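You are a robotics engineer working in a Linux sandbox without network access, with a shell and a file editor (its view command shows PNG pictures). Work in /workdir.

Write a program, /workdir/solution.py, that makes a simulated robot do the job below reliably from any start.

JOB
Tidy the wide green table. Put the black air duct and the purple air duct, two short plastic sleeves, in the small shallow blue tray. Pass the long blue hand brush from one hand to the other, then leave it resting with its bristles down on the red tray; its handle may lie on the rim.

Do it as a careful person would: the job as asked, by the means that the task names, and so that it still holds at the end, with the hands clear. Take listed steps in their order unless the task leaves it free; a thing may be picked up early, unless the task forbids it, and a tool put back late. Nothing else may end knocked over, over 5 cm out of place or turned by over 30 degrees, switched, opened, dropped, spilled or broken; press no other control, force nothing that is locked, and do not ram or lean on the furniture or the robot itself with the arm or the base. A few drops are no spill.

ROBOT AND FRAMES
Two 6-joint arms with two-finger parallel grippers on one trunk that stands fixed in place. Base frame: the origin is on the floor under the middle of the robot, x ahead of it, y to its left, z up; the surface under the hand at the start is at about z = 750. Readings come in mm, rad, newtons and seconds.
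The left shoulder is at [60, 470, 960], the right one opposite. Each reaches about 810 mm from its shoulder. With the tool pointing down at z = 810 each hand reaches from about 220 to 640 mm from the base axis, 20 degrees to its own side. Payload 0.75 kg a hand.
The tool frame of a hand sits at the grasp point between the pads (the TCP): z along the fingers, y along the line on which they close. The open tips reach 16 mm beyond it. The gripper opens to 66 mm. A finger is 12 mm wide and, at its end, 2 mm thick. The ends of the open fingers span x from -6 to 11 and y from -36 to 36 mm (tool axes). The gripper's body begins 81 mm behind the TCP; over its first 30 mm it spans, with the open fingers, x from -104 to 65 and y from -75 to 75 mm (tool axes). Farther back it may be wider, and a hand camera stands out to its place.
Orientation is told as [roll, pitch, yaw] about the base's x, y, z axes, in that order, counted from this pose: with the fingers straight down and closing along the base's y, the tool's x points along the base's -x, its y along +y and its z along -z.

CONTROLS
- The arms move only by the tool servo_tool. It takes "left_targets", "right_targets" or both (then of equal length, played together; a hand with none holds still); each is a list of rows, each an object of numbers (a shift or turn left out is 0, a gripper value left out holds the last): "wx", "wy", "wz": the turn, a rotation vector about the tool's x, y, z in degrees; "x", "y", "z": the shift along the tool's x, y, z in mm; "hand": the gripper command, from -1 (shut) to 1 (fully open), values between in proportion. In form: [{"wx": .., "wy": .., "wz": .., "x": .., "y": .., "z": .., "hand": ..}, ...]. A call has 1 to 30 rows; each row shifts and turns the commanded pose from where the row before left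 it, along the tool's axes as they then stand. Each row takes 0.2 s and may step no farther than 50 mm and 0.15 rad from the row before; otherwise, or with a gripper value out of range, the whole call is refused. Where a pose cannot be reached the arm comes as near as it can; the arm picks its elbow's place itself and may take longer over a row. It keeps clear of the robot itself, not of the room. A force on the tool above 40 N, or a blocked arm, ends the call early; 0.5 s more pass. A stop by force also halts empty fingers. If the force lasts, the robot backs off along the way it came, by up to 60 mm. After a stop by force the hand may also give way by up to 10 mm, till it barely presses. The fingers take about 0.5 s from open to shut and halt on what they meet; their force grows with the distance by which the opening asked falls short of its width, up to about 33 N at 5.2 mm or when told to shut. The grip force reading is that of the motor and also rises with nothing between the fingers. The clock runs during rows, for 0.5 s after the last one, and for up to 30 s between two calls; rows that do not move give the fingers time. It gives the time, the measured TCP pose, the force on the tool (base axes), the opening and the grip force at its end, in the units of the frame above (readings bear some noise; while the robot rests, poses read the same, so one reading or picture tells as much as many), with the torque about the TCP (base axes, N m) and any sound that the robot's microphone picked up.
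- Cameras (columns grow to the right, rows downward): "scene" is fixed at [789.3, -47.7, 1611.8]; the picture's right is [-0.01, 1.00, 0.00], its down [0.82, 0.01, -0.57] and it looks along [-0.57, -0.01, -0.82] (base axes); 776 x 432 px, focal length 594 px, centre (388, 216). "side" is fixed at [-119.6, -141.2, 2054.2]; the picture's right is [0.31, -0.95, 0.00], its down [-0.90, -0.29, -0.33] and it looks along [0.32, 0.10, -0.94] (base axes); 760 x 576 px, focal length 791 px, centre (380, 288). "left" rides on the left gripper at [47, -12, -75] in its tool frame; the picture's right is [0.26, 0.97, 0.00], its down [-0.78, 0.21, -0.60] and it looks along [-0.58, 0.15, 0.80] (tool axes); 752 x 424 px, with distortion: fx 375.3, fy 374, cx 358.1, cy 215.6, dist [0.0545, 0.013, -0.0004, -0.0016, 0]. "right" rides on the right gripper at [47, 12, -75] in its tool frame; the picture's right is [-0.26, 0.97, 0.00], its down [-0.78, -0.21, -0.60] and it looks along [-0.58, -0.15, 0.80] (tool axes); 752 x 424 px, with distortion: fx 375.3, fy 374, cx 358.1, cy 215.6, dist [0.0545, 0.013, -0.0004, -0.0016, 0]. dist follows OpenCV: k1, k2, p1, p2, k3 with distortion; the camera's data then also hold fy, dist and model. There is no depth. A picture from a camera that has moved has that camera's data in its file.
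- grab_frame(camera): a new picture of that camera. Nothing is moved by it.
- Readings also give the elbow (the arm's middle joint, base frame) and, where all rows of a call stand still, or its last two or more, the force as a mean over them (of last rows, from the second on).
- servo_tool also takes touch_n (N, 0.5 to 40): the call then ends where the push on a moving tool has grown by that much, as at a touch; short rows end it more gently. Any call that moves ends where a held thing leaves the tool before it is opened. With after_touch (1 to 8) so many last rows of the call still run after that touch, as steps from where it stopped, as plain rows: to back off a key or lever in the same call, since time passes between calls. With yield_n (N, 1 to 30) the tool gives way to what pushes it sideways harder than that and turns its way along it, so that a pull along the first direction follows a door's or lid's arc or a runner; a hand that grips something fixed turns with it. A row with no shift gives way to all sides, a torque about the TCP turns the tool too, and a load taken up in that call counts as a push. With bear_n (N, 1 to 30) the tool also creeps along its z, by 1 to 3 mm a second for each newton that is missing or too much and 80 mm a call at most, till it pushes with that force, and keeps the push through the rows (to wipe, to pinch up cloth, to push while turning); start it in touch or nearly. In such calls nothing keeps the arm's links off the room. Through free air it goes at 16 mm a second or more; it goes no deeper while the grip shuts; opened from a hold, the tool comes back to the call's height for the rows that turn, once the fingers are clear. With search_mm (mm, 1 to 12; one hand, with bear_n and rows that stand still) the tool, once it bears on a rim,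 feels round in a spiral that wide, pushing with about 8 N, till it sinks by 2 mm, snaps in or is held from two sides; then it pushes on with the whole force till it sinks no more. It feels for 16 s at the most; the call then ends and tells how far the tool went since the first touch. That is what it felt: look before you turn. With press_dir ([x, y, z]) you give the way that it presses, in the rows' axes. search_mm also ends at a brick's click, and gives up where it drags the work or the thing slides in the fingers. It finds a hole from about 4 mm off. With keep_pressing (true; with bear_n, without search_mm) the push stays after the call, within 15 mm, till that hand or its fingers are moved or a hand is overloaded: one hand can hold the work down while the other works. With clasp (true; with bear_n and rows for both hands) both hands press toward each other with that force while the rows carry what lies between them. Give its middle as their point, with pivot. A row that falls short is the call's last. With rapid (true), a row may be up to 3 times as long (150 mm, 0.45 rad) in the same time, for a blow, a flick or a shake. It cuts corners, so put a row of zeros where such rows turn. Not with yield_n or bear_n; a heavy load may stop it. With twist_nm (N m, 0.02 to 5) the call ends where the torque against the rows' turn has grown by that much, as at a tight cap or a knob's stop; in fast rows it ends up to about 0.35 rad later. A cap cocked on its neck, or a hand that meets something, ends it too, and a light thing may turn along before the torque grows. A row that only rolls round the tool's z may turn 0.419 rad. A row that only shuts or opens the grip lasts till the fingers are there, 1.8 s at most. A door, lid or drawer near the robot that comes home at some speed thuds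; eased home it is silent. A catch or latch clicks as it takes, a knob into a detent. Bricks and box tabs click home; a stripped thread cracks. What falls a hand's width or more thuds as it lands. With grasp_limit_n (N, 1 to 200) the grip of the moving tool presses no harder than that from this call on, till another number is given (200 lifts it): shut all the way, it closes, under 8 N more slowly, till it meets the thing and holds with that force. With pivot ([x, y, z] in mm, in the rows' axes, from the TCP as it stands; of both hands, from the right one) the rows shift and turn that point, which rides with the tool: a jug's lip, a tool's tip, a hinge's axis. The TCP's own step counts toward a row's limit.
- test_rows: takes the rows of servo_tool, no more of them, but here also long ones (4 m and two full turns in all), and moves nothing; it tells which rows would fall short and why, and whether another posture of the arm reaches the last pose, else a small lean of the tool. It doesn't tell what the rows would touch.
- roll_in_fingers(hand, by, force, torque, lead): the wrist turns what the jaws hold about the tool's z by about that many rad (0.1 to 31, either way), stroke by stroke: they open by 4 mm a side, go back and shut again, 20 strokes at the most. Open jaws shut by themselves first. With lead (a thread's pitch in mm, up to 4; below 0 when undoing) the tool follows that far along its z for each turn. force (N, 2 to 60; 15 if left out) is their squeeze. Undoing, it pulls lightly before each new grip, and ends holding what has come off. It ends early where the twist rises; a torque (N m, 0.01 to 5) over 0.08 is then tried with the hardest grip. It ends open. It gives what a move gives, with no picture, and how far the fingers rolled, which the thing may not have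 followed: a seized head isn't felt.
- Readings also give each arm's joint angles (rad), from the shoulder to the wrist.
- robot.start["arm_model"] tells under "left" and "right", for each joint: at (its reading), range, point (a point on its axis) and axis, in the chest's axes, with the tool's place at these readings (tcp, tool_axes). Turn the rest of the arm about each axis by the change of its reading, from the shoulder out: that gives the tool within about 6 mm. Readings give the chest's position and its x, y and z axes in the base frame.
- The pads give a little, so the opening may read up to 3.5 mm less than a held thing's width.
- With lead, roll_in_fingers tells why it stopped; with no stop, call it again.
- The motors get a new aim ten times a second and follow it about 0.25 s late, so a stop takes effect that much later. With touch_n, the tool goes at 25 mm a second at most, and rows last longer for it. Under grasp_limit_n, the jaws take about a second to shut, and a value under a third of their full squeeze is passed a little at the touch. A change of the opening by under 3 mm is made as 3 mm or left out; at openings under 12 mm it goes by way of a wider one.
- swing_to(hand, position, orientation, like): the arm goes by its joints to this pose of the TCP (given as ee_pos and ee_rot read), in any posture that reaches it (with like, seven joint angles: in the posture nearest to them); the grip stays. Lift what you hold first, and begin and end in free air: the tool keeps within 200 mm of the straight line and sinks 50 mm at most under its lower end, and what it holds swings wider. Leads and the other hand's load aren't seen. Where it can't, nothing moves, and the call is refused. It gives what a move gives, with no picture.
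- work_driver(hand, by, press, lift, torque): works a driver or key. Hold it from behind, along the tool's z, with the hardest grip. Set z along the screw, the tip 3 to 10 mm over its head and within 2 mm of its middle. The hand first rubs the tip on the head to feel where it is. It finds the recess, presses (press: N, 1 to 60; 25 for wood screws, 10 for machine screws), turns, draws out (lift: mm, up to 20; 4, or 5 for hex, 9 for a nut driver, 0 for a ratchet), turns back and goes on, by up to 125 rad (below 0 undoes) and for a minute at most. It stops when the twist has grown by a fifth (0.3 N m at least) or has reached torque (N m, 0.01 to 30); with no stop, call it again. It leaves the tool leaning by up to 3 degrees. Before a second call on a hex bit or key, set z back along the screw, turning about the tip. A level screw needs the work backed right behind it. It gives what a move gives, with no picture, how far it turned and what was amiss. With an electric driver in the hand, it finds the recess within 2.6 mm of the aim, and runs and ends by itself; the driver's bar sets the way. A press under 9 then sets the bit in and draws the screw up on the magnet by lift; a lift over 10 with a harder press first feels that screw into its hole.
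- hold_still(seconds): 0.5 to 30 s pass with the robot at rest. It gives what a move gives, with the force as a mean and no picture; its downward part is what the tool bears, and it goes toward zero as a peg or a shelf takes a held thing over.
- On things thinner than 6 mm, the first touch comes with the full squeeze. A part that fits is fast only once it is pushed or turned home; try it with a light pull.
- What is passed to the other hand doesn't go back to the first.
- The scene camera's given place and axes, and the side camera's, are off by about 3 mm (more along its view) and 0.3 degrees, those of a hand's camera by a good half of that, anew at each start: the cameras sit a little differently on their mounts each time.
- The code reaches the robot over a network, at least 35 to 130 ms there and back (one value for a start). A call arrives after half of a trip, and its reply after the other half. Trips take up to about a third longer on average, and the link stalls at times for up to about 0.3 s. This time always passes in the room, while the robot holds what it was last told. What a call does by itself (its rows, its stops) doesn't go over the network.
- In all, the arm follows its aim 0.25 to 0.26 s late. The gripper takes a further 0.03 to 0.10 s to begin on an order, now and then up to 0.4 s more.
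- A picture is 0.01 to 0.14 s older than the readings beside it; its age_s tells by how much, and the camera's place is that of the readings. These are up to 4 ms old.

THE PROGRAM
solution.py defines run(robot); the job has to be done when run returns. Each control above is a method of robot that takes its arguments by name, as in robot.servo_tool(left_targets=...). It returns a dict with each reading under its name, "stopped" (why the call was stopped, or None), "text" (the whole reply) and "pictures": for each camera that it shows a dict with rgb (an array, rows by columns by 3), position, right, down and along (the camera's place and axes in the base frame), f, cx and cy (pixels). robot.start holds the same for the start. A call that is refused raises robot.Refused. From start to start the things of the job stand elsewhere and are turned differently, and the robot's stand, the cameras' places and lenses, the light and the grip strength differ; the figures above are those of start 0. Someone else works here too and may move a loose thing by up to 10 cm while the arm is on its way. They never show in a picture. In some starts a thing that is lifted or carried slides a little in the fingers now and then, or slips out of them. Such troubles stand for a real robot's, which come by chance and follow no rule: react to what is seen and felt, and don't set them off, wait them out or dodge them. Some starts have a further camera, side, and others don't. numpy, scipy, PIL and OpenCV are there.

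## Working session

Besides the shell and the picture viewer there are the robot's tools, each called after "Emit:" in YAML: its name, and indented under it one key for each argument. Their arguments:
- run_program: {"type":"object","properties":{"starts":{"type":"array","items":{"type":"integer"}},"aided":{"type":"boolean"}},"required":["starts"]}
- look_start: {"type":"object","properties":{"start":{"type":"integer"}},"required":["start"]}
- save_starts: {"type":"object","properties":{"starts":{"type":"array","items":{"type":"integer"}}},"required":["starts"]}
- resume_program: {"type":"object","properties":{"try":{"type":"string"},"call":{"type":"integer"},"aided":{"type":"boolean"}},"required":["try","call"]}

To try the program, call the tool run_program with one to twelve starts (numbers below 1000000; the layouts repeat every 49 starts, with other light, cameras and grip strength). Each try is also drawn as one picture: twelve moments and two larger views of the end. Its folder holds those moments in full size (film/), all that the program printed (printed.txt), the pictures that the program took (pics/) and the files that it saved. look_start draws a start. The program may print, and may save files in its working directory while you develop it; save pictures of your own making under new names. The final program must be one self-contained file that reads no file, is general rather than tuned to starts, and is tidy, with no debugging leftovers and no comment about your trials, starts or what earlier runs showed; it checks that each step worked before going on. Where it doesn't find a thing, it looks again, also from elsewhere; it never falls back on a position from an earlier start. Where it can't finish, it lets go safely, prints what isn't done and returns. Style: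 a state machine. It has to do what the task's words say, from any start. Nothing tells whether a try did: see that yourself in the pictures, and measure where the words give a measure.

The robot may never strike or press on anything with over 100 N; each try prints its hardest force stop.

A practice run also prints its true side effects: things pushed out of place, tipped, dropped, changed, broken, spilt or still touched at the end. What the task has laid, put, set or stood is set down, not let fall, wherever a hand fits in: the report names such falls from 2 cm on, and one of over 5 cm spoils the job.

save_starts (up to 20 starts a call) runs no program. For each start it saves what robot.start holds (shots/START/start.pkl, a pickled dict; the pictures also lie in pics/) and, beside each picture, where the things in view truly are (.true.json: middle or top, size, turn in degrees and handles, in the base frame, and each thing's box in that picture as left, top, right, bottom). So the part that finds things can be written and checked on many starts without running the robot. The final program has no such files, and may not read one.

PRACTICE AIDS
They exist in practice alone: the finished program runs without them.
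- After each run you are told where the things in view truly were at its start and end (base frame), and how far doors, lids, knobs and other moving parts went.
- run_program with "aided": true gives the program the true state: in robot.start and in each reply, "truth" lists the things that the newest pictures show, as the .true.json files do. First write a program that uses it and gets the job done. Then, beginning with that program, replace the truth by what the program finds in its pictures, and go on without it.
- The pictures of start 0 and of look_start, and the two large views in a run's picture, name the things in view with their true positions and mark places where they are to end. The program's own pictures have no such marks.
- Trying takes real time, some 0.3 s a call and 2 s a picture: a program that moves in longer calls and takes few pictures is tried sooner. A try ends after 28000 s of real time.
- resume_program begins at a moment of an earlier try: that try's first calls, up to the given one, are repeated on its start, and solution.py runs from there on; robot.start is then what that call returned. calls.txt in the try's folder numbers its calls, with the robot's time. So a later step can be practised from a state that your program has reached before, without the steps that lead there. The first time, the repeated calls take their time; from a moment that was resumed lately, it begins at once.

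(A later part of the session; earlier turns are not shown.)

```bash
cd /workdir && cat src/60_job.py
```

```text
# ------------------------------------------------------------------ the job

MOST_SETBACKS = 14   # for each thing
MOST_STEPS = 400
FAIR_COST = 40.0     # where the plain way costs more, the thing may first be moved to a better spot
CRAMPED_COST = 14.0  # where reaching round the brush costs more, it may first be pulled out into the open
SWAP_COST = 35.0     # for a giver of the brush that is not the first hand to have held it


class Job:
    """The state machine. Each state is a method that does one step, checks it and returns the next state."""

    def __init__(self, robot):
        self.robot, self.world = robot, World(robot)
        things = self.world.things
        self.left, self.right = (self.world.arms[side] for side in ("left", "right"))
        self.red, self.blue, self.brush = (things[name] for name in ("red tray", "blue tray", "brush"))
        self.ducts = [things["black duct"], things["purple duct"]]
        self.trays = {**dict.fromkeys(self.ducts, self.blue), self.brush: self.red}   # in the order of the job
        self.setbacks = dict.fromkeys(self.trays, 0)
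        self.done = set()         # the things that have been set down in their trays and seen there
        self.unseen = {self.blue}   # the things that are yet to be looked at closely
        self.shifted = set()      # the things that have been moved to a better spot
        self.pulls = 0            # how often the brush has been pulled along the table
        self.giver = None         # the hand that first held the brush
        self.taker = None         # the hand that it has been passed to
        self.thing = self.ducts[0]
        self.arm = self.grip = None
        self.purpose = None       # the state that deals with the thing once it is held
        self.stopped_arm = None

    def run(self):
        state = self.survey
        for _ in range(MOST_STEPS):
            self.world.debug_state(self, state)  # DEV
            try:
                state = state()
            except Stopped as stop:
                self.stopped_arm, state = stop.arm, self.recover
            if state is None:
                break
        for arm in (self.left, self.right):
            self.unload(arm)
        undone = [thing.name for thing in self.trays if thing not in self.done]
        print("Not done: " + ", ".join(undone) if undone else "The job is done.")

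    # ---- steps that several states share

    def setback(self, state, weight=1):
        """Counts a failed step, and goes on with this state unless there have been too many."""
        self.setbacks[self.thing] += weight
        return state if self.setbacks[self.thing] < MOST_SETBACKS else self.choose

    def park(self, arm):
        sign = 1 if arm is self.left else -1
        spot = pose((340, sign * 400, 980), tool_axes(-sign * 0.25))
        if not arm.load and distance(arm.pose, spot) > 30:
            self.world.travel(arm, spot)

    def lose(self, thing):
        """Forgets where a thing is and how it lies."""
        thing.pose, thing.askew = None, True
        self.unseen.add(thing)
        self.done.discard(thing)
        self.shifted.discard(thing)

    def look_down_on(self, points, height, thing):
        """Seeks a thing with the camera of the free hand that gets the better view of the points."""
        world = self.world
        plans = [(*plan_lookout(world, arm, points, height), arm) for arm in (self.left, self.right) if not arm.load]
        _, view, arm = min(plans, key=lambda plan: plan[0])
        if view is None:
            return None
        self.park(world.other(arm))
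        arm.set_opening(FULL_OPENING)
        world.travel(arm, view)
        return world.look(arm, thing, anew=True)

    def look_over(self, thing):
        """Looks closely from above at a thing that may lie in any way; tells whether it is there."""
        thing.askew = True
        return self.look_down_on(carry(thing.pose, thing.points), 230 if thing is self.brush else 140, thing)

    def back_off_to_view(self, arm, thing, T):
        """Takes the hand to where it sees the thing, turned as T and back from it."""
        view = plan_view(self.world, arm, [T], carry(thing.pose, thing.points))[1]
        self.world.travel(arm, T @ pose((0, 0, -100)) if view is None else view)

    def reach_in(self, arm, thing, opening):
        """Brings the open fingers round the thing, looking on the way; tells whether they got there."""
        def goal(back=0.0):
            return thing.pose @ self.grip.pose @ pose((0, 0, -back))

        world = self.world
        if abs(arm.opening - opening) > 2:
            arm.set_opening(opening)
        arm.move(goal(STAND_OFF + 6), within=8.0)
        for back in (STAND_OFF - 10, 0.0, 0.0):
            expected, changes = goal(), world.changes
            if world.look(arm, thing) is False or offset(goal(), expected, 60) > 15 or world.changes > changes:
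                return False
            if arm.miss(goal()) < 3.5:
                return True
            arm.move(goal(back), pace=9.0, within=2.0)
            world.debug_miss(arm, back, arm.miss(goal(back)))  # DEV
            if arm.miss(goal(back)) > 7:
                break
        if arm.miss(goal()) > 5:
            arm.troubles.append(goal())
            return False
        return True

    def take_hold(self, arm, thing, opening):
        """Reaches in and shuts the fingers; tells whether they hold the thing, and else draws them back."""
        if self.reach_in(arm, thing, opening):
            arm.set_opening(0.0)
            if -6 < arm.opening - self.grip.width < 10:
                arm.take(thing, self.grip)
                return True
            arm.troubles.append(arm.pose)
            arm.set_opening(max(opening, arm.opening + 6))
        arm.draw_back(60)
        return False

    def let_go(self, arm, side):
        """Opens the fingers by so much a side and draws them back."""
        arm.load = None
        arm.ease_open(2 * side)
        arm.draw_back(50)

    def above(self, arm, place, level):
        """The hand's pose with the held thing over a place, and all of it higher than this level."""
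        goal = place @ inverse(arm.grip)
        return arm.eased(shifted(goal, UP * (level - arm.points(goal)[-len(arm.load.points):, 2].min())))

    def set_down(self, arm, place, side):
        """Lowers the held thing onto its place and lets it go."""
        thing, goal = arm.load, place @ inverse(arm.grip)
        above = min(arm.pose[2, 3] - goal[2, 3], 30.0)
        arm.move(shifted(goal, UP * above), pace=10.0, within=3.0)
        arm.move(shifted(goal, -1.5 * UP), pace=6.0)
        if arm.pose[2, 3] > goal[2, 3] + 3:
            arm.move(shifted(goal, -1.5 * UP), pace=6.0)
        thing.pose = shifted(place, (arm.pose - goal)[:3, 3] * (1, 1, 0))
        thing.askew = bool(place[2, 2] < 0.9999)
        self.let_go(arm, side)

    def unload(self, arm):
        """Lowers what the hand still holds onto whatever is below it, and lets it go."""
        if arm.load:
            points = carry(arm.pose @ arm.grip, arm.load.points)
            with suppress(Stopped):
                arm.move(shifted(arm.pose, (self.world.support(points) - points[:, 2]).max() * UP), pace=6.0)
            arm.load.pose, arm.load.askew = arm.pose @ arm.grip, True
            with suppress(Stopped):
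                self.let_go(arm, 7)

    def in_its_tray(self, thing):
        """Tells whether a duct lies in the blue tray, or the brush has its bristles down in the red one."""
        tray = self.trays[thing]
        if thing.pose is None or tray.pose is None:
            return False
        points = carry(thing.pose, thing.points)
        if thing is self.brush:
            points = points[thing.points[:, 2] < 1]
        low = points[:, 2].min() < TABLE_Z + TRAY_FLOOR + 14
        return low and tray.inset(points).min() > 2 and (thing is not self.brush or thing.pose[2, 2] > 0.9)

    def put_in(self, arm, tray, place, side):
        """Sets the held thing down at a place in a tray, unless that has moved or the thing has slid."""
        world, rim = self.world, TABLE_Z + tray.size[2]
        expected, in_tray = tray.pose, inverse(tray.pose) @ place
        world.travel(arm, self.above(arm, place, rim + 25))
        for last_look in (False, True):
            world.survey([tray] + [arm.load] * (arm.load is self.brush))
            if tray.pose is not None:
                world.look(arm, tray)
            if tray.pose is None or offset(tray.pose, expected, 80) > (6 if last_look else 15) or not arm.holds():
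                return self.setback(self.choose)
            expected = tray.pose
            if not last_look:
                arm.move(self.above(arm, tray.pose @ in_tray, rim + 10), pace=10.0, within=3.0)
        self.set_down(arm, tray.pose @ in_tray, side)
        return self.verify

    # ---- the states

    def survey(self):
        """Finds the things with the fixed cameras."""
        world = self.world
        world.survey([thing for thing in world.things.values() if thing not in self.done and not world.holder(thing)])
        return self.choose

    def choose(self):
        """Decides what comes next."""
        waiting = [t for t in self.trays if t not in self.done and self.setbacks[t] < MOST_SETBACKS]
        for arm in (self.left, self.right):
            if arm.load and not arm.holds():
                self.stopped_arm = arm
                return self.recover
            if arm.load:
                self.thing, self.arm = arm.load, arm
                if arm.load not in waiting:
                    return self.put_aside
                return self.search if self.trays[arm.load].pose is None else self.purpose
        if not waiting:
            return self.check
        thing = self.thing = waiting[0]
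        if thing.pose is None or self.trays[thing].pose is None:
            return self.search
        if self.trays[thing] in self.unseen:
            return self.inspect
        if self.in_its_tray(thing) and (self.taker or thing is not self.brush):
            return self.confirm
        return self.study if thing in self.unseen else self.approach

    def search(self):
        """Looks again with the arms out of the way, and then with a hand's camera along the table."""
        missing = self.trays[self.thing] if self.trays[self.thing].pose is None else self.thing
        for arm in (self.left, self.right):
            self.park(arm)
        self.survey()
        if missing.pose is None and missing is self.thing and not missing.askew:
            self.lose(missing)
            self.survey()
        for y in (100, -100, 300, -300):
            if missing.pose is None:
                self.look_down_on(box(240, 480, y - 80, y + 80, TABLE_Z, TABLE_Z), 300, missing)
        if missing.pose is None:
            missing.not_at.clear()
        return self.setback(self.choose, 5 if missing.pose is None else 1)

    def inspect(self):
        """Looks closely at the small tray, which leaves the fingers little room."""
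        tray = self.trays[self.thing]
        self.unseen.discard(tray)
        if self.look_down_on(carry(tray.pose, tray.points), 190, tray):
            return self.choose
        return self.setback(self.survey)

    def study(self):
        """Looks closely at a thing that has fallen, to learn how it lies."""
        thing, place = self.thing, self.thing.pose
        if self.look_over(thing):
            self.unseen.discard(thing)
            return self.approach
        thing.not_at.append(place)
        self.lose(thing)
        return self.setback(self.choose)

    def spots(self, arm, lay):
        """The spots to which this hand may shift the thing, which lies or hangs so."""
        sequels = []
        for hand in self.hands() if self.thing is self.brush else ():
            cost, grip = handiest_grip(self.world, hand, passed=bool(self.taker))
            sequels += [(cost + SWAP_COST * (hand is not arm), hand, grip)] * bool(grip)
        return free_spots(self.world, self.thing, lay, sequels)

    def hands(self):
        """The hands that may pick the thing up: the brush does not go back once it has been passed."""
        return [self.taker] if self.thing is self.brush and self.taker else [self.left, self.right]

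    def cramping(self, grip):
        """The cost of reaching round the thing with this grip."""
        return fetch_opening(self.world, self.thing, self.thing.pose, grip)[0] if grip else math.inf

    def plan(self):
        """Chooses the hand and the grip for picking the thing up, and what is to follow."""
        world, thing = self.world, self.thing
        if thing is not self.brush:
            purpose, planner = self.stow, plan_duct_fetch
        else:
            purpose, planner = (self.lay, plan_brush_refetch) if self.taker else (self.present, plan_brush_fetch)
        limit, self.grip = MOST_COST, None
        for arm in [self.left] if purpose == self.stow else self.hands():
            swap = SWAP_COST * (purpose == self.present and self.giver is world.other(arm))
            cost, grip = planner(world, arm, thing, limit - swap)
            world.debug_plans([(cost, grip, arm)])  # DEV
            if grip:
                limit, self.arm, self.grip, self.purpose = cost + swap, arm, grip, purpose
        if limit > FAIR_COST and not (self.grip and thing in self.shifted):
            for arm in self.hands():
                cost, grip = plan_shift(world, arm, thing, carrying_grips(thing), self.spots(arm, thing.pose), limit)
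                world.debug_plans([(cost, grip, arm)])  # DEV
                if grip:
                    limit, self.arm, self.grip, self.purpose = cost, arm, grip, self.shift
        if thing is self.brush and not thing.askew and self.pulls < 2 and self.cramping(self.grip) > CRAMPED_COST:
            limit = MOST_COST
            for arm in self.hands():
                spots = pulled_spots(world, arm, thing, thing.pose)
                cost, grip = plan_shift(world, arm, thing, PULLING_GRIPS, spots, limit)
                world.debug_plans([(cost, grip, arm)])  # DEV
                if self.cramping(grip) < self.cramping(self.grip):
                    limit, self.arm, self.grip, self.purpose = cost, arm, grip, self.pull

    def approach(self):
        """Takes a hand to where it sees the thing from near its grip."""
        world, thing = self.world, self.thing
        self.plan()
        if self.grip is None:
            self.lose(thing)
            return self.setback(self.choose, 4)
        self.park(world.other(self.arm))
        place, changes, cramping = thing.pose, world.changes, self.cramping(self.grip)
        self.back_off_to_view(self.arm, thing, place @ self.grip.pose)
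        if not world.look(self.arm, thing):
            thing.not_at.append(place)
            self.arm.troubles.append(place @ self.grip.pose)
            thing.pose = None
            return self.setback(self.survey)
        if not thing.askew:
            world.near_edge = min(world.near_edge, carry(thing.pose, thing.middle)[0])
        as_planned = (offset(thing.pose, place, 100) < 22 and world.changes == changes
                      and self.cramping(self.grip) < max(cramping + 6, CRAMPED_COST))
        return self.pick if as_planned else self.setback(self.approach, 0.5)

    def pick(self):
        """Takes hold of the thing and lifts it."""
        arm, thing = self.arm, self.thing
        opening = fetch_opening(self.world, thing, thing.pose, self.grip)[1]
        if opening is None or not self.take_hold(arm, thing, opening):
            return self.setback(self.approach)
        thing.not_at, thing.witnesses = [], []
        if thing is self.brush:
            self.giver = self.giver or arm
        if self.purpose != self.pull:
            self.world.get_clear(arm)
            arm.move(shifted(arm.pose, 15 * UP), pace=8.0)
        return self.choose

    def stow(self):
        """Sets the held duct down in the blue tray."""
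        world, arm = self.world, self.arm
        others = [duct for duct in self.ducts if duct is not self.thing and self.in_its_tray(duct)]
        place = plan_stow(world, arm, alone=not others)
        return self.setback(self.shift, 3) if place is None else self.put_in(arm, self.blue, place, 4.5)

    def present(self):
        """Holds the brush out to the other hand."""
        world, giver = self.world, self.arm
        world.survey([self.red], forget=False)
        held, taker = inverse(giver.grip), world.other(giver)
        grip = plan_taking(world, giver, held, laying_costs(world, taker))[1]
        if grip is None:
            return self.setback(self.shift, 3)
        self.grip = grip
        world.travel(giver, plan_meeting(world, {giver: held, taker: grip.pose})[1] @ held)
        world.look(giver)
        world.survey([self.brush])
        rolled = abs(self.brush.pose[2, 1]) > 0.3
        return self.take_over if giver.holds() and not rolled else self.setback(self.choose, 0.5)

    def take_over(self):
        """The other hand takes hold of the brush, and the first lets go."""
        world, giver, brush = self.world, self.arm, self.brush
        taker = world.other(giver)
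        self.back_off_to_view(taker, brush, brush.pose @ self.grip.pose)
        if not (world.look(taker, brush) and giver.holds() and self.take_hold(taker, brush, self.grip.width + 22)):
            self.park(taker)
            return self.setback(self.choose)
        self.arm, self.purpose = taker, self.lay
        self.let_go(giver, 11)
        if taker.holds():
            self.taker = taker
            self.park(giver)
            world.look(taker)
            world.survey([brush])
        return self.choose

    def lay(self):
        """Lays the held brush down with its bristles in the red tray."""
        world, arm = self.world, self.arm
        self.taker = arm
        self.park(world.other(arm))
        place = plan_rest(world, arm, inverse(arm.grip), self.grip.width)[1]
        return self.setback(self.shift, 3) if place is None else self.put_in(arm, self.red, place, 7)

    def verify(self):
        """Makes sure that the thing which was set down rests in its tray."""
        world, arm, thing = self.world, self.arm, self.thing
        self.back_off_to_view(arm, thing, arm.pose @ pose((0, 0, 40)))
        if not (world.look(arm, thing) and self.in_its_tray(thing)):
            return self.confirm
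        self.done.add(thing)
        return self.choose

    def confirm(self):
        """Looks from above whether the thing does rest in its tray."""
        thing = self.thing
        if not self.look_over(thing):
            self.lose(thing)
        elif self.in_its_tray(thing):
            self.done.add(thing)
            return self.choose
        return self.setback(self.choose, 2)

    def shift(self):
        """Sets the held thing down on a free part of the table."""
        world, arm, thing = self.world, self.arm, self.thing
        spots = self.spots(arm, arm.pose @ arm.grip)
        place = plan_spot(world, arm, thing, inverse(arm.grip), arm.opening, spots)[1]
        if place is None:
            return self.setback(self.survey, 6)
        world.travel(arm, self.above(arm, place, TABLE_Z + 20))
        world.look(arm)
        self.set_down(arm, place, 7)
        self.shifted.add(thing)
        return self.setback(self.choose)

    def pull(self):
        """Pulls the brush along the table by its handle, out of a slot that leaves the fingers no room."""
        world, arm, brush = self.world, self.arm, self.brush
        lay, start = brush.pose, brush.pose @ self.grip.pose
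        place = plan_spot(world, arm, brush, inverse(arm.grip), arm.opening, pulled_spots(world, arm, brush, lay))[1]
        self.pulls += 1
        if place is None:
            arm.move(start, pace=6.0)
            self.let_go(arm, 4.5)
        else:
            along = heading(yaw_of(lay))
            arm.move(shifted(start, along * (along @ (place - lay)[:3, 3]) + 4 * UP), pace=10.0)
            self.set_down(arm, place, 7)
        return self.setback(self.choose)

    def recover(self):
        """After a move has been stopped: notes what has fallen, and gets the hand clear."""
        world, arm = self.world, self.stopped_arm
        self.setbacks[self.thing] += 1
        world.note(self.robot.hold_still(seconds=1.0))
        fallen = [hand for hand in (self.left, self.right) if hand.load and not hand.holds()]
        for hand in fallen:
            self.lose(hand.load)
            hand.load = None
        if not fallen:
            arm.troubles.append(arm.pose)
        if self.setbacks[self.thing] > 2 * MOST_SETBACKS:
            return None
        if arm.load:
            arm.move(shifted(arm.pose, 15 * UP + arm.relief()), pace=8.0)
            return self.choose
        arm.set_opening(arm.opening + 10)
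        arm.draw_back(40)
        for hand in (self.left, self.right):
            self.park(hand)
        return self.survey

    def put_aside(self):
        """Gives the held thing up: it is set down on a free spot, or else on whatever is below it."""
        if self.setbacks[self.thing] < MOST_SETBACKS + 4:
            self.shift()
        self.unload(self.arm)
        return self.choose

    def check(self):
        """Takes the hands away and makes sure that everything is still in its tray."""
        world = self.world
        for arm in (self.left, self.right):
            self.park(arm)
        places = {thing: thing.pose for thing in self.done}
        world.survey([self.red, self.blue] + list(self.done))
        doubtful = [thing for thing in places if not self.in_its_tray(thing)]
        for thing in doubtful:
            thing.pose = places[thing]
        for thing in doubtful:
            if not (self.look_over(thing) and self.in_its_tray(thing)):
                self.thing = thing
                self.lose(thing)
                return self.setback(self.choose, 2)
        for arm in (self.left, self.right):
            self.park(arm)
        return None


def run(robot):
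    Job(robot).run()
```

```bash
cd /workdir && python3 - <<'E'
from PIL import Image, ImageDraw
d='runs/060_start5510/pics/'
names=['136_left','137_scene','138_side','141_scene','143_left','148_left','157_left','163_left','169_left','176_left','183_left','189_left','195_left','200_left','204_left','210_left','219_left','227_left']
W,H=564,318
im=Image.new('RGB',(W*3,H*6))
for i,n in enumerate(names):
    p=Image.open(d+n+'.png').convert('RGB').resize((W,H))
    ImageDraw.Draw(p).text((5,5),n,fill=(255,255,0))
    im.paste(p,((i%3)*W,(i//3)*H))
im.save('/tmp/m5510.png')
E
cat src/45_world.py
```

```text
# ------------------------------------------------------------------ what is known of the table

def loose(shift, angle):
    """The spread of a pose that may be off in every way."""
    return np.diag([shift] * 3 + [angle] * 3)


RIGID = loose(1e-3, 1e-5)


def at_rest(thing, T, shift, angle):
    """The spread of a thing that rests at T: on something level, unless it lies askew."""
    if not thing.askew:
        return np.diag([shift, shift, 0.3, 1e-3, 1e-3, angle if thing.period else 1e-4])
    turns = T[:3, :3].T * np.array([[angle], [angle], [angle if thing.period else 1e-4]])
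    return block_diag(np.diag([shift, shift, shift / 3]), turns)


def in_fingers(hand, T, shift, angle):
    """The spread of a held thing at T: it may slide and pivot between the pads, and be off in every way."""
    x, y, z = hand[:3, :3].T
    pivot = np.r_[np.cross(y, T[:3, 3] - hand[:3, 3]), y]
    return np.vstack([loose(shift, angle), np.r_[5 * x, 0, 0, 0], np.r_[5 * z, 0, 0, 0], 0.14 * pivot])


def distance(A, B):
    return np.linalg.norm(A[:2, 3] - B[:2, 3])


def gap(points, bodies):
    """The least distance between the points and the bodies, up to 40 mm; below zero they overlap."""
    low, high = points.min(axis=0), points.max(axis=0)
    least = 40.0
    for solid, T, _ in bodies:
        corners = carry(T, solid.corners)
        near_low, near_high = corners.min(axis=0) - max(least, 0), corners.max(axis=0) + max(least, 0)
        if (near_low < high).all() and (low < near_high).all():
            near = points[((near_low < points) & (points < near_high)).all(axis=1)]
            least = solid.depth(carry(inverse(T), near)).min(initial=least)
    return least


def room_to_rise(points, bodies, way=UP):
    return min(gap(points + height * way, bodies) for height in (10, 20, 35, 55, 80))


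def overhung(points, bodies):
    """Tells whether the points would come too near to one of the bodies if they rose straight up."""
    return room_to_rise(points, bodies) < min(gap(points, bodies), 7) - 1.5


class World:
    """The things' poses and the arms, kept up to date from the pictures and the readings."""

    def __init__(self, robot):
        self.robot = robot
        self.things = make_things()
        self.arms = {side: Arm(robot, side, self.note) for side in ("left", "right")}
        self.fixed = [c for c in ("scene", "side") if c in robot.start["pictures"]]
        self.camera_poses = {}
        self.last_views = {}        # of the fixed cameras
        self.cells = np.stack(np.meshgrid(np.arange(*WORK_AREA[:2], 8.0), np.arange(*WORK_AREA[2:], 8.0),
                                          [TABLE_Z + 20], indexing="ij"), -1)[:, :, 0]
        self.white = np.zeros(self.cells.shape[:2], np.uint8)
        self.charted = np.zeros(self.white.size, bool)   # the cells that a fixed camera has shown
        self.clutter_away = np.full(self.white.shape, 100.0, np.float32)
        self.changes = 0            # how often a thing has been found elsewhere than it was
        self.near_edge = math.inf   # the table is known to reach this near to the robot
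        self.platform_margin = 3.0  # grows when the robot stops a hand short of its own body

    def note(self, reply):
        for arm in self.arms.values():
            arm.update(reply)
        if "robot's body" in reply["text"]:
            self.platform_margin = min(self.platform_margin + 1.5, 9.0)

    def other(self, arm):
        return next(a for a in self.arms.values() if a is not arm)

    def holder(self, thing):
        return next((arm for arm in self.arms.values() if arm.load is thing), None)

    def resting(self):
        return [t for t in self.things.values() if t.pose is not None and not self.holder(t)]

    def in_the_way(self, thing=None):
        """The bodies of the resting things but this one."""
        return [(s, t.pose, 1.0) for t in self.resting() if t is not thing for s in t.obstacle]

    def obstacles(self, but=None):
        return self.in_the_way(but) + [(PLATFORM, np.eye(4), 0.0)]

    def around(self, arm):
        """All that this arm has to keep clear of, the other arm and its load included."""
        other = self.other(arm)
        load = [(s, other.pose @ other.grip, 0.0) for s in other.load.obstacle] if other.load else []
        return self.obstacles() + other.bodies(0.0) + load

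    def support(self, points):
        """The height of the table or the tray under each point."""
        height = np.full(len(points), TABLE_Z)
        for tray in self.resting():
            if tray.size:
                inset = tray.inset(points)
                height += np.where(inset > TRAY_RIM, TRAY_FLOOR, tray.size[2]) * (inset > 0)
        return height

    def note_clutter(self, view, fixed):
        """Marks where this picture shows the white parts that are no business of the job.

        A hand's camera only fills in what the fixed ones miss, and only from above: glare looks white, too.
        """
        cells = self.cells.reshape(-1, 3)
        at = view.project(cells)
        known = view.inside(at)
        if not fixed:
            known &= ~self.charted & (unit(view.pose[:3, 3] - cells)[:, 2] > 0.5)
        known[known] = ~view.blocked(cells[known], self.in_the_way())
        self.charted |= known & fixed
        if known.any():
            self.white.reshape(-1)[known] = sample(view.maps["white"], at[known]) > 0.5
        solid = cv2.morphologyEx(self.white, cv2.MORPH_OPEN, np.ones((2, 2), np.uint8))
        self.clutter_away = 8.0 * np.minimum(cv2.distanceTransform(1 - solid, cv2.DIST_L2, 3), 12) - 4

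    def clutter_gap(self, points):
        at = np.clip((points[:, :2] - self.cells[0, 0, :2]) / 8, 0, np.array(self.white.shape) - 1)
        return np.maximum(sample(self.clutter_away, at[:, ::-1]), points[:, 2] - TABLE_Z - CLUTTER_HEIGHT).min()

    def view(self, camera):
        picture = self.robot.grab_frame(camera=camera)["pictures"][camera]
        view = View(picture)
        view.standing = [(PLATFORM, np.eye(4), 0.0)]
        for arm in self.arms.values():
            if arm.side == camera:
                arm.see_at(view.pose @ inverse(arm.camera))
                view.pose = arm.pose @ arm.camera
                view.riding = [(s, inverse(arm.camera) @ T, 1.5) for s, T in hand_bodies(arm.opening, with_palm=False)]
            else:
                view.standing += arm.bodies(4.0)
        view.pose = self.camera_poses.get(camera, view.pose)
        return view

    def loads(self, but=None):
        """The bodies of the held things but this one."""
        return [(s, arm.pose @ arm.grip, 4.0) for arm in self.arms.values()
                if arm.load and arm.load is not but for s in arm.load.obstacle]

    def refine(self, view, thing, T, reaches, spread):
        """Fits one thing to a picture, from the pose T on."""
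        guess = Guess(thing, T, spread)
        guess.hiders = self.in_the_way(thing) + self.loads(thing)
        jiggle(view, guess)
        fit(view, [guess], RIGID, reaches)
        return guess

    def match_brush(self, views, point, starts):
        """Fits the brush, however it lies about a point, to all these pictures at once: its pose and its score."""
        brush, tray = self.things["brush"], self.things["blue tray"]
        lookalikes = [] if tray.pose is None else [(s, tray.pose, 6.0) for s in tray.shape.solids]
        return match_brush([Silhouette(v, point, self.in_the_way(brush), lookalikes) for v in views], starts)

    def ways_to_lie(self, view, thing, T):
        """The poses in which a thing may lie if it shows about where it would at T, each with a spread and a score."""
        if not thing.askew:
            return [(T, at_rest(thing, T, 12.0, 0.12), 1.0)]
        point = standing(*T[:2, 3], yaw_of(T), TABLE_Z + thing.top)
        starts = [point @ pose(-attitude @ thing.middle * (0, 1, 1), attitude) for attitude in thing.attitudes]
        if thing.name == "brush":
            T, score = self.match_brush([view] + [w for w in thing.witnesses if w is not view], point[:3, 3], starts)
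            return [(T, at_rest(thing, T, 3.0, 0.03), score / 200)]
        depth = np.r_[unit(view.pose[:3, 3] - point[:3, 3]) * thing.top / 2, 0, 0, 0]
        return [(T, np.vstack([at_rest(thing, T, 12.0, 0.2), depth]), 1.0) for T in starts]

    def seek(self, view, thing):
        """Seeks a thing all over a picture: its pose and how surely it is there, or None."""
        places = search(view, thing, self.in_the_way(thing) + self.loads(thing))
        if thing.askew and thing.pose is not None:
            places.append((standing(*carry(thing.pose, thing.middle * (0, 0, 1))[:2], yaw_of(thing.pose)), 0.7))
        best = None
        for place, score in places:
            for T, spread, credit in self.ways_to_lie(view, thing, place):
                guess = self.refine(view, thing, T, (10, 6, 4, 3), spread)
                merit = score ** (0.3 if thing.askew else 1) * credit * (0.1 + guess.closeness)
                merit *= min(1.0, 2 * guess.in_view / guess.whole)
                if thing.pose is not None:
                    merit /= 1 + (distance(guess.pose, thing.pose) / 120) ** 2
                self.debug_seek(thing, place, merit, guess)  # DEV
                shunned = any(distance(guess.pose, wrong) < 25 for wrong in thing.not_at)
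                if guess.confirmed() and score * guess.share > 0.2 and not shunned and (not best or merit > best[1]):
                    best = guess.pose, merit
        return best

    def find_near(self, view, thing):
        """Where a picture shows a thing: near where it was, or else anywhere; None where it doesn't."""
        if thing.pose is not None:
            guess = self.refine(view, thing, thing.pose, (16, 10, 6, 4, 3), at_rest(thing, thing.pose, 12.0, 0.06))
            if guess.confirmed() and guess.share > 0.72:
                return guess.pose
            if thing.size and guess.in_view < 0.4 * guess.whole:
                return None
        found = self.seek(view, thing)
        return found and found[0]

    def track(self, view, holder, shift, angle):
        """Finds how a thing now sits in the fingers; tells whether the picture shows it there."""
        thing, T = holder.load, holder.pose @ holder.grip
        guess = self.refine(view, thing, T, (16, 10, 6, 4, 3), in_fingers(holder.pose, T, shift, angle))
        if guess.confirmed():
            holder.grip = inverse(holder.pose) @ guess.pose
        thing.pose = holder.pose @ holder.grip
        return guess

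    def relocate(self, thing, T):
        """Notes that a thing has been moved, and with a tray what lies in it."""
        if thing.pose is not None and T is not None:
            if offset(T, thing.pose, 80) < 9 and not thing.askew:
                return
            for inner in self.resting() if thing.size else ():
                if not inner.size and thing.inset(carry(inner.pose, inner.middle)) > 0:
                    turned = wrap(yaw_of(T) - yaw_of(thing.pose), math.pi)
                    inner.pose = standing(*T[:2, 3], turned) @ shifted(inner.pose, -thing.pose[:3, 3])
        thing.pose, thing.doubt = T, ROUGH
        self.changes += 1

    def find_again(self, views, thing):
        """Where the fixed cameras show a thing; its last pose where they can't tell, None where it is gone."""
        gone = thing.pose is None
        if not gone:
            spread = at_rest(thing, thing.pose, 10.0, 0.06)
            checks = [self.refine(view, thing, thing.pose, (5, 3, 3), spread) for view in views]
            best = max(checks, key=lambda g: g.seen * g.confirmed())
            if best.confirmed() and not (thing.period and best.doubtful()):
                return thing.pose if thing.askew and offset(best.pose, thing.pose, 80) < 15 else best.pose
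            gone = not best.confirmed() and any(g.refuted() for g in checks)
            if not (gone or thing.period and any(g.doubtful() for g in checks)):
                return thing.pose
        thing.witnesses = views if thing.askew else []
        found = [s for s in (self.seek(view, thing) for view in views) if s]
        return max(found, key=lambda s: s[1])[0] if found else None if gone else thing.pose

    def calibrate(self):
        """Fits the fixed cameras' last pictures to where the hands' cameras have since shown the things to be."""
        for camera, view in self.last_views.items():
            guesses = [Guess(t, t.pose, at_rest(t, t.pose, t.doubt / 2, t.doubt / 300))
                       for t in self.resting() if not t.askew]
            align(view, guesses, 0.015)
            fit(view, guesses, loose(4.0, 0.005), (8, 6, 4, 3))
            if sum(g.confirmed() for g in guesses) >= 2 and not any(g.doubtful() and g.whole > 80 for g in guesses):
                self.camera_poses[camera] = view.pose
            self.debug(view, guesses + [Guess(t, t.pose, RIGID) for t in self.resting() if t.askew], None, camera)  # DEV

    def survey(self, things, forget=True):
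        """Checks these things with the fixed cameras, and seeks those that are not where they were."""
        self.calibrate()
        views = self.last_views = {camera: self.view(camera) for camera in self.fixed}
        for thing in things:
            if self.holder(thing):
                self.track(views["scene"], self.holder(thing), 2.0, 0.02)
                self.debug(views["scene"], [DEV["tracked"]], None, "held")  # DEV
                continue
            T = self.find_again(list(views.values()), thing)
            if T is not thing.pose and (forget or T is not None):
                self.relocate(thing, T)
        for view in views.values():
            self.note_clutter(view, fixed=True)

    def bearings(self, arm):
        """A new picture of a hand's camera, with that camera and the resting things fitted to it."""
        widest, play = (0.05, loose(4.0, 0.02)) if arm.skew_known else (0.17, loose(9.0, 0.05))
        for last_try in (False, True):
            view = self.view(arm.side)
            expected, changes = view.pose, self.changes
            guesses = {t: Guess(t, t.pose, at_rest(t, t.pose, t.doubt, t.doubt / 150))
                       for t in self.resting() if not t.askew}
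            askew = [(s, t.pose, 4.0) for t in self.resting() if t.askew for s in t.obstacle]
            for guess in guesses.values():
                guess.hiders = self.loads() + askew
            align(view, list(guesses.values()), widest)
            for thing, guess in guesses.items():
                if thing.doubt > SURE:
                    jiggle(view, guess)
            fit(view, list(guesses.values()), play, (16, 12, 8, 5, 3))
            jumped = arm.skew_known and offset(view.pose, expected, 150) > 14
            suspects = [t for t, g in guesses.items() if g.doubtful() or jumped and g.in_view]
            if suspects and not last_try:
                self.debug(view, list(guesses.values()), arm, "suspect")  # DEV
                self.survey(suspects, forget=False)
            if self.changes == changes:
                break
        if not any(g.confirmed() for g in guesses.values()):
            view.pose = expected
        return view, guesses, expected, play

    def look(self, arm, target=None, anew=False):
        """Takes a picture with a hand's camera, to learn the hand's true pose and the things' poses.

        Tells whether the target is there: True, False, or None where the picture leaves it open.
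        """
        view, guesses, expected, play = self.bearings(arm)
        marks = {t: g for t, g in guesses.items() if g.confirmed()}
        if target and not (target in marks or target.askew or self.holder(target)):
            T = self.find_near(view, target)
            if T is not None:
                marks[target] = guesses[target] = Guess(target, T, at_rest(target, T, 6.0, 0.05))
        if marks:
            fit(view, list(marks.values()), play, (4, 3, 3), expected)
            arm.skew = step_between(arm.reading, view.pose @ inverse(arm.camera))
            arm.skew_known = True
        for thing, guess in marks.items():
            thing.pose, thing.doubt = guess.pose, SURE if guess.seen > 0.3 * guess.whole else thing.doubt
        if target and target.askew and not self.holder(target):
            found = self.seek(view, target) if anew else None
            T = found[0] if found else target.pose
            if T is not None:
                guesses[target] = self.refine(view, target, T, (10, 6, 4, 3), at_rest(target, T, 5.0, 0.05))
                target.pose = guesses[target].pose if guesses[target].confirmed() else target.pose
        for holder in self.arms.values():
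            if holder.load:
                guesses[holder.load] = self.track(view, holder, *((1.0, 0.01) if holder is arm else (5.0, 0.03)))
        if not self.loads():
            self.note_clutter(view, fixed=False)
        self.debug(view, list(guesses.values()), arm)  # DEV
        guess = guesses.get(target)
        return None if guess is None else True if guess.confirmed() else False if guess.refuted() else None

    def get_clear(self, arm):
        """Takes a hand aslant out from under whatever is over it or over its load."""
        points, bodies = arm.points(arm.pose), self.around(arm)
        if overhung(points, bodies):
            slants = [UP + lean * heading(k * math.pi / 4) for lean in (0.5, 1.0, 2.0) for k in range(8)]
            way = max([UP] + [w for w in slants if arm.strain(shifted(arm.pose, 30 * w)) < math.inf],
                      key=lambda w: min(room_to_rise(points, bodies, w), 14) - 2 * np.linalg.norm(w))
            height = next((h for h in (15, 30, 45) if room_to_rise(points + h * way, bodies) > 10), 60)
            self.debug_clear(arm, way, height)  # DEV
            arm.move(shifted(arm.pose, height * way), pace=8.0)

    def travel(self, arm, goal):
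        """Takes a hand to a pose, as low as the things and the other arm allow."""
        self.get_clear(arm)
        bodies, pace = self.around(arm), 24.0 if arm.load else 40.0

        def room(T):
            points = arm.points(T)
            return min(gap(points, bodies), self.clutter_gap(points), points[:, 2].min() - TABLE_Z)

        def raised(T, level):
            return shifted(T, UP * max(level - T[2, 3], 0.0))

        def routes():
            for level in min(arm.pose[2, 3], goal[2, 3]) + np.array([0, 15, 30, 45, 60, 80, 100, 130, 170, 220]):
                start, end = raised(arm.pose, level), raised(goal, level)
                for path in arm.ways(arm.link.solve(arm.as_read(start), arm.q), end, pace):
                    yield min(room(T) for T in [start] + [arm.pose_at(q) for q in path]), start, path, end

        best = None
        for route in routes():
            best = route if best is None or route[0] > best[0] + 2 else best
            if best[0] >= TRAVEL_ROOM:
                break
        _, start, path, end = best
        self.debug_route(arm, best)  # DEV
        if start[2, 3] > arm.pose[2, 3] + 1:
            arm.move(start, pace / 2)
        arm.follow(path)
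        if end[2, 3] > goal[2, 3] + 1:
            arm.move(goal, pace / 2)
```

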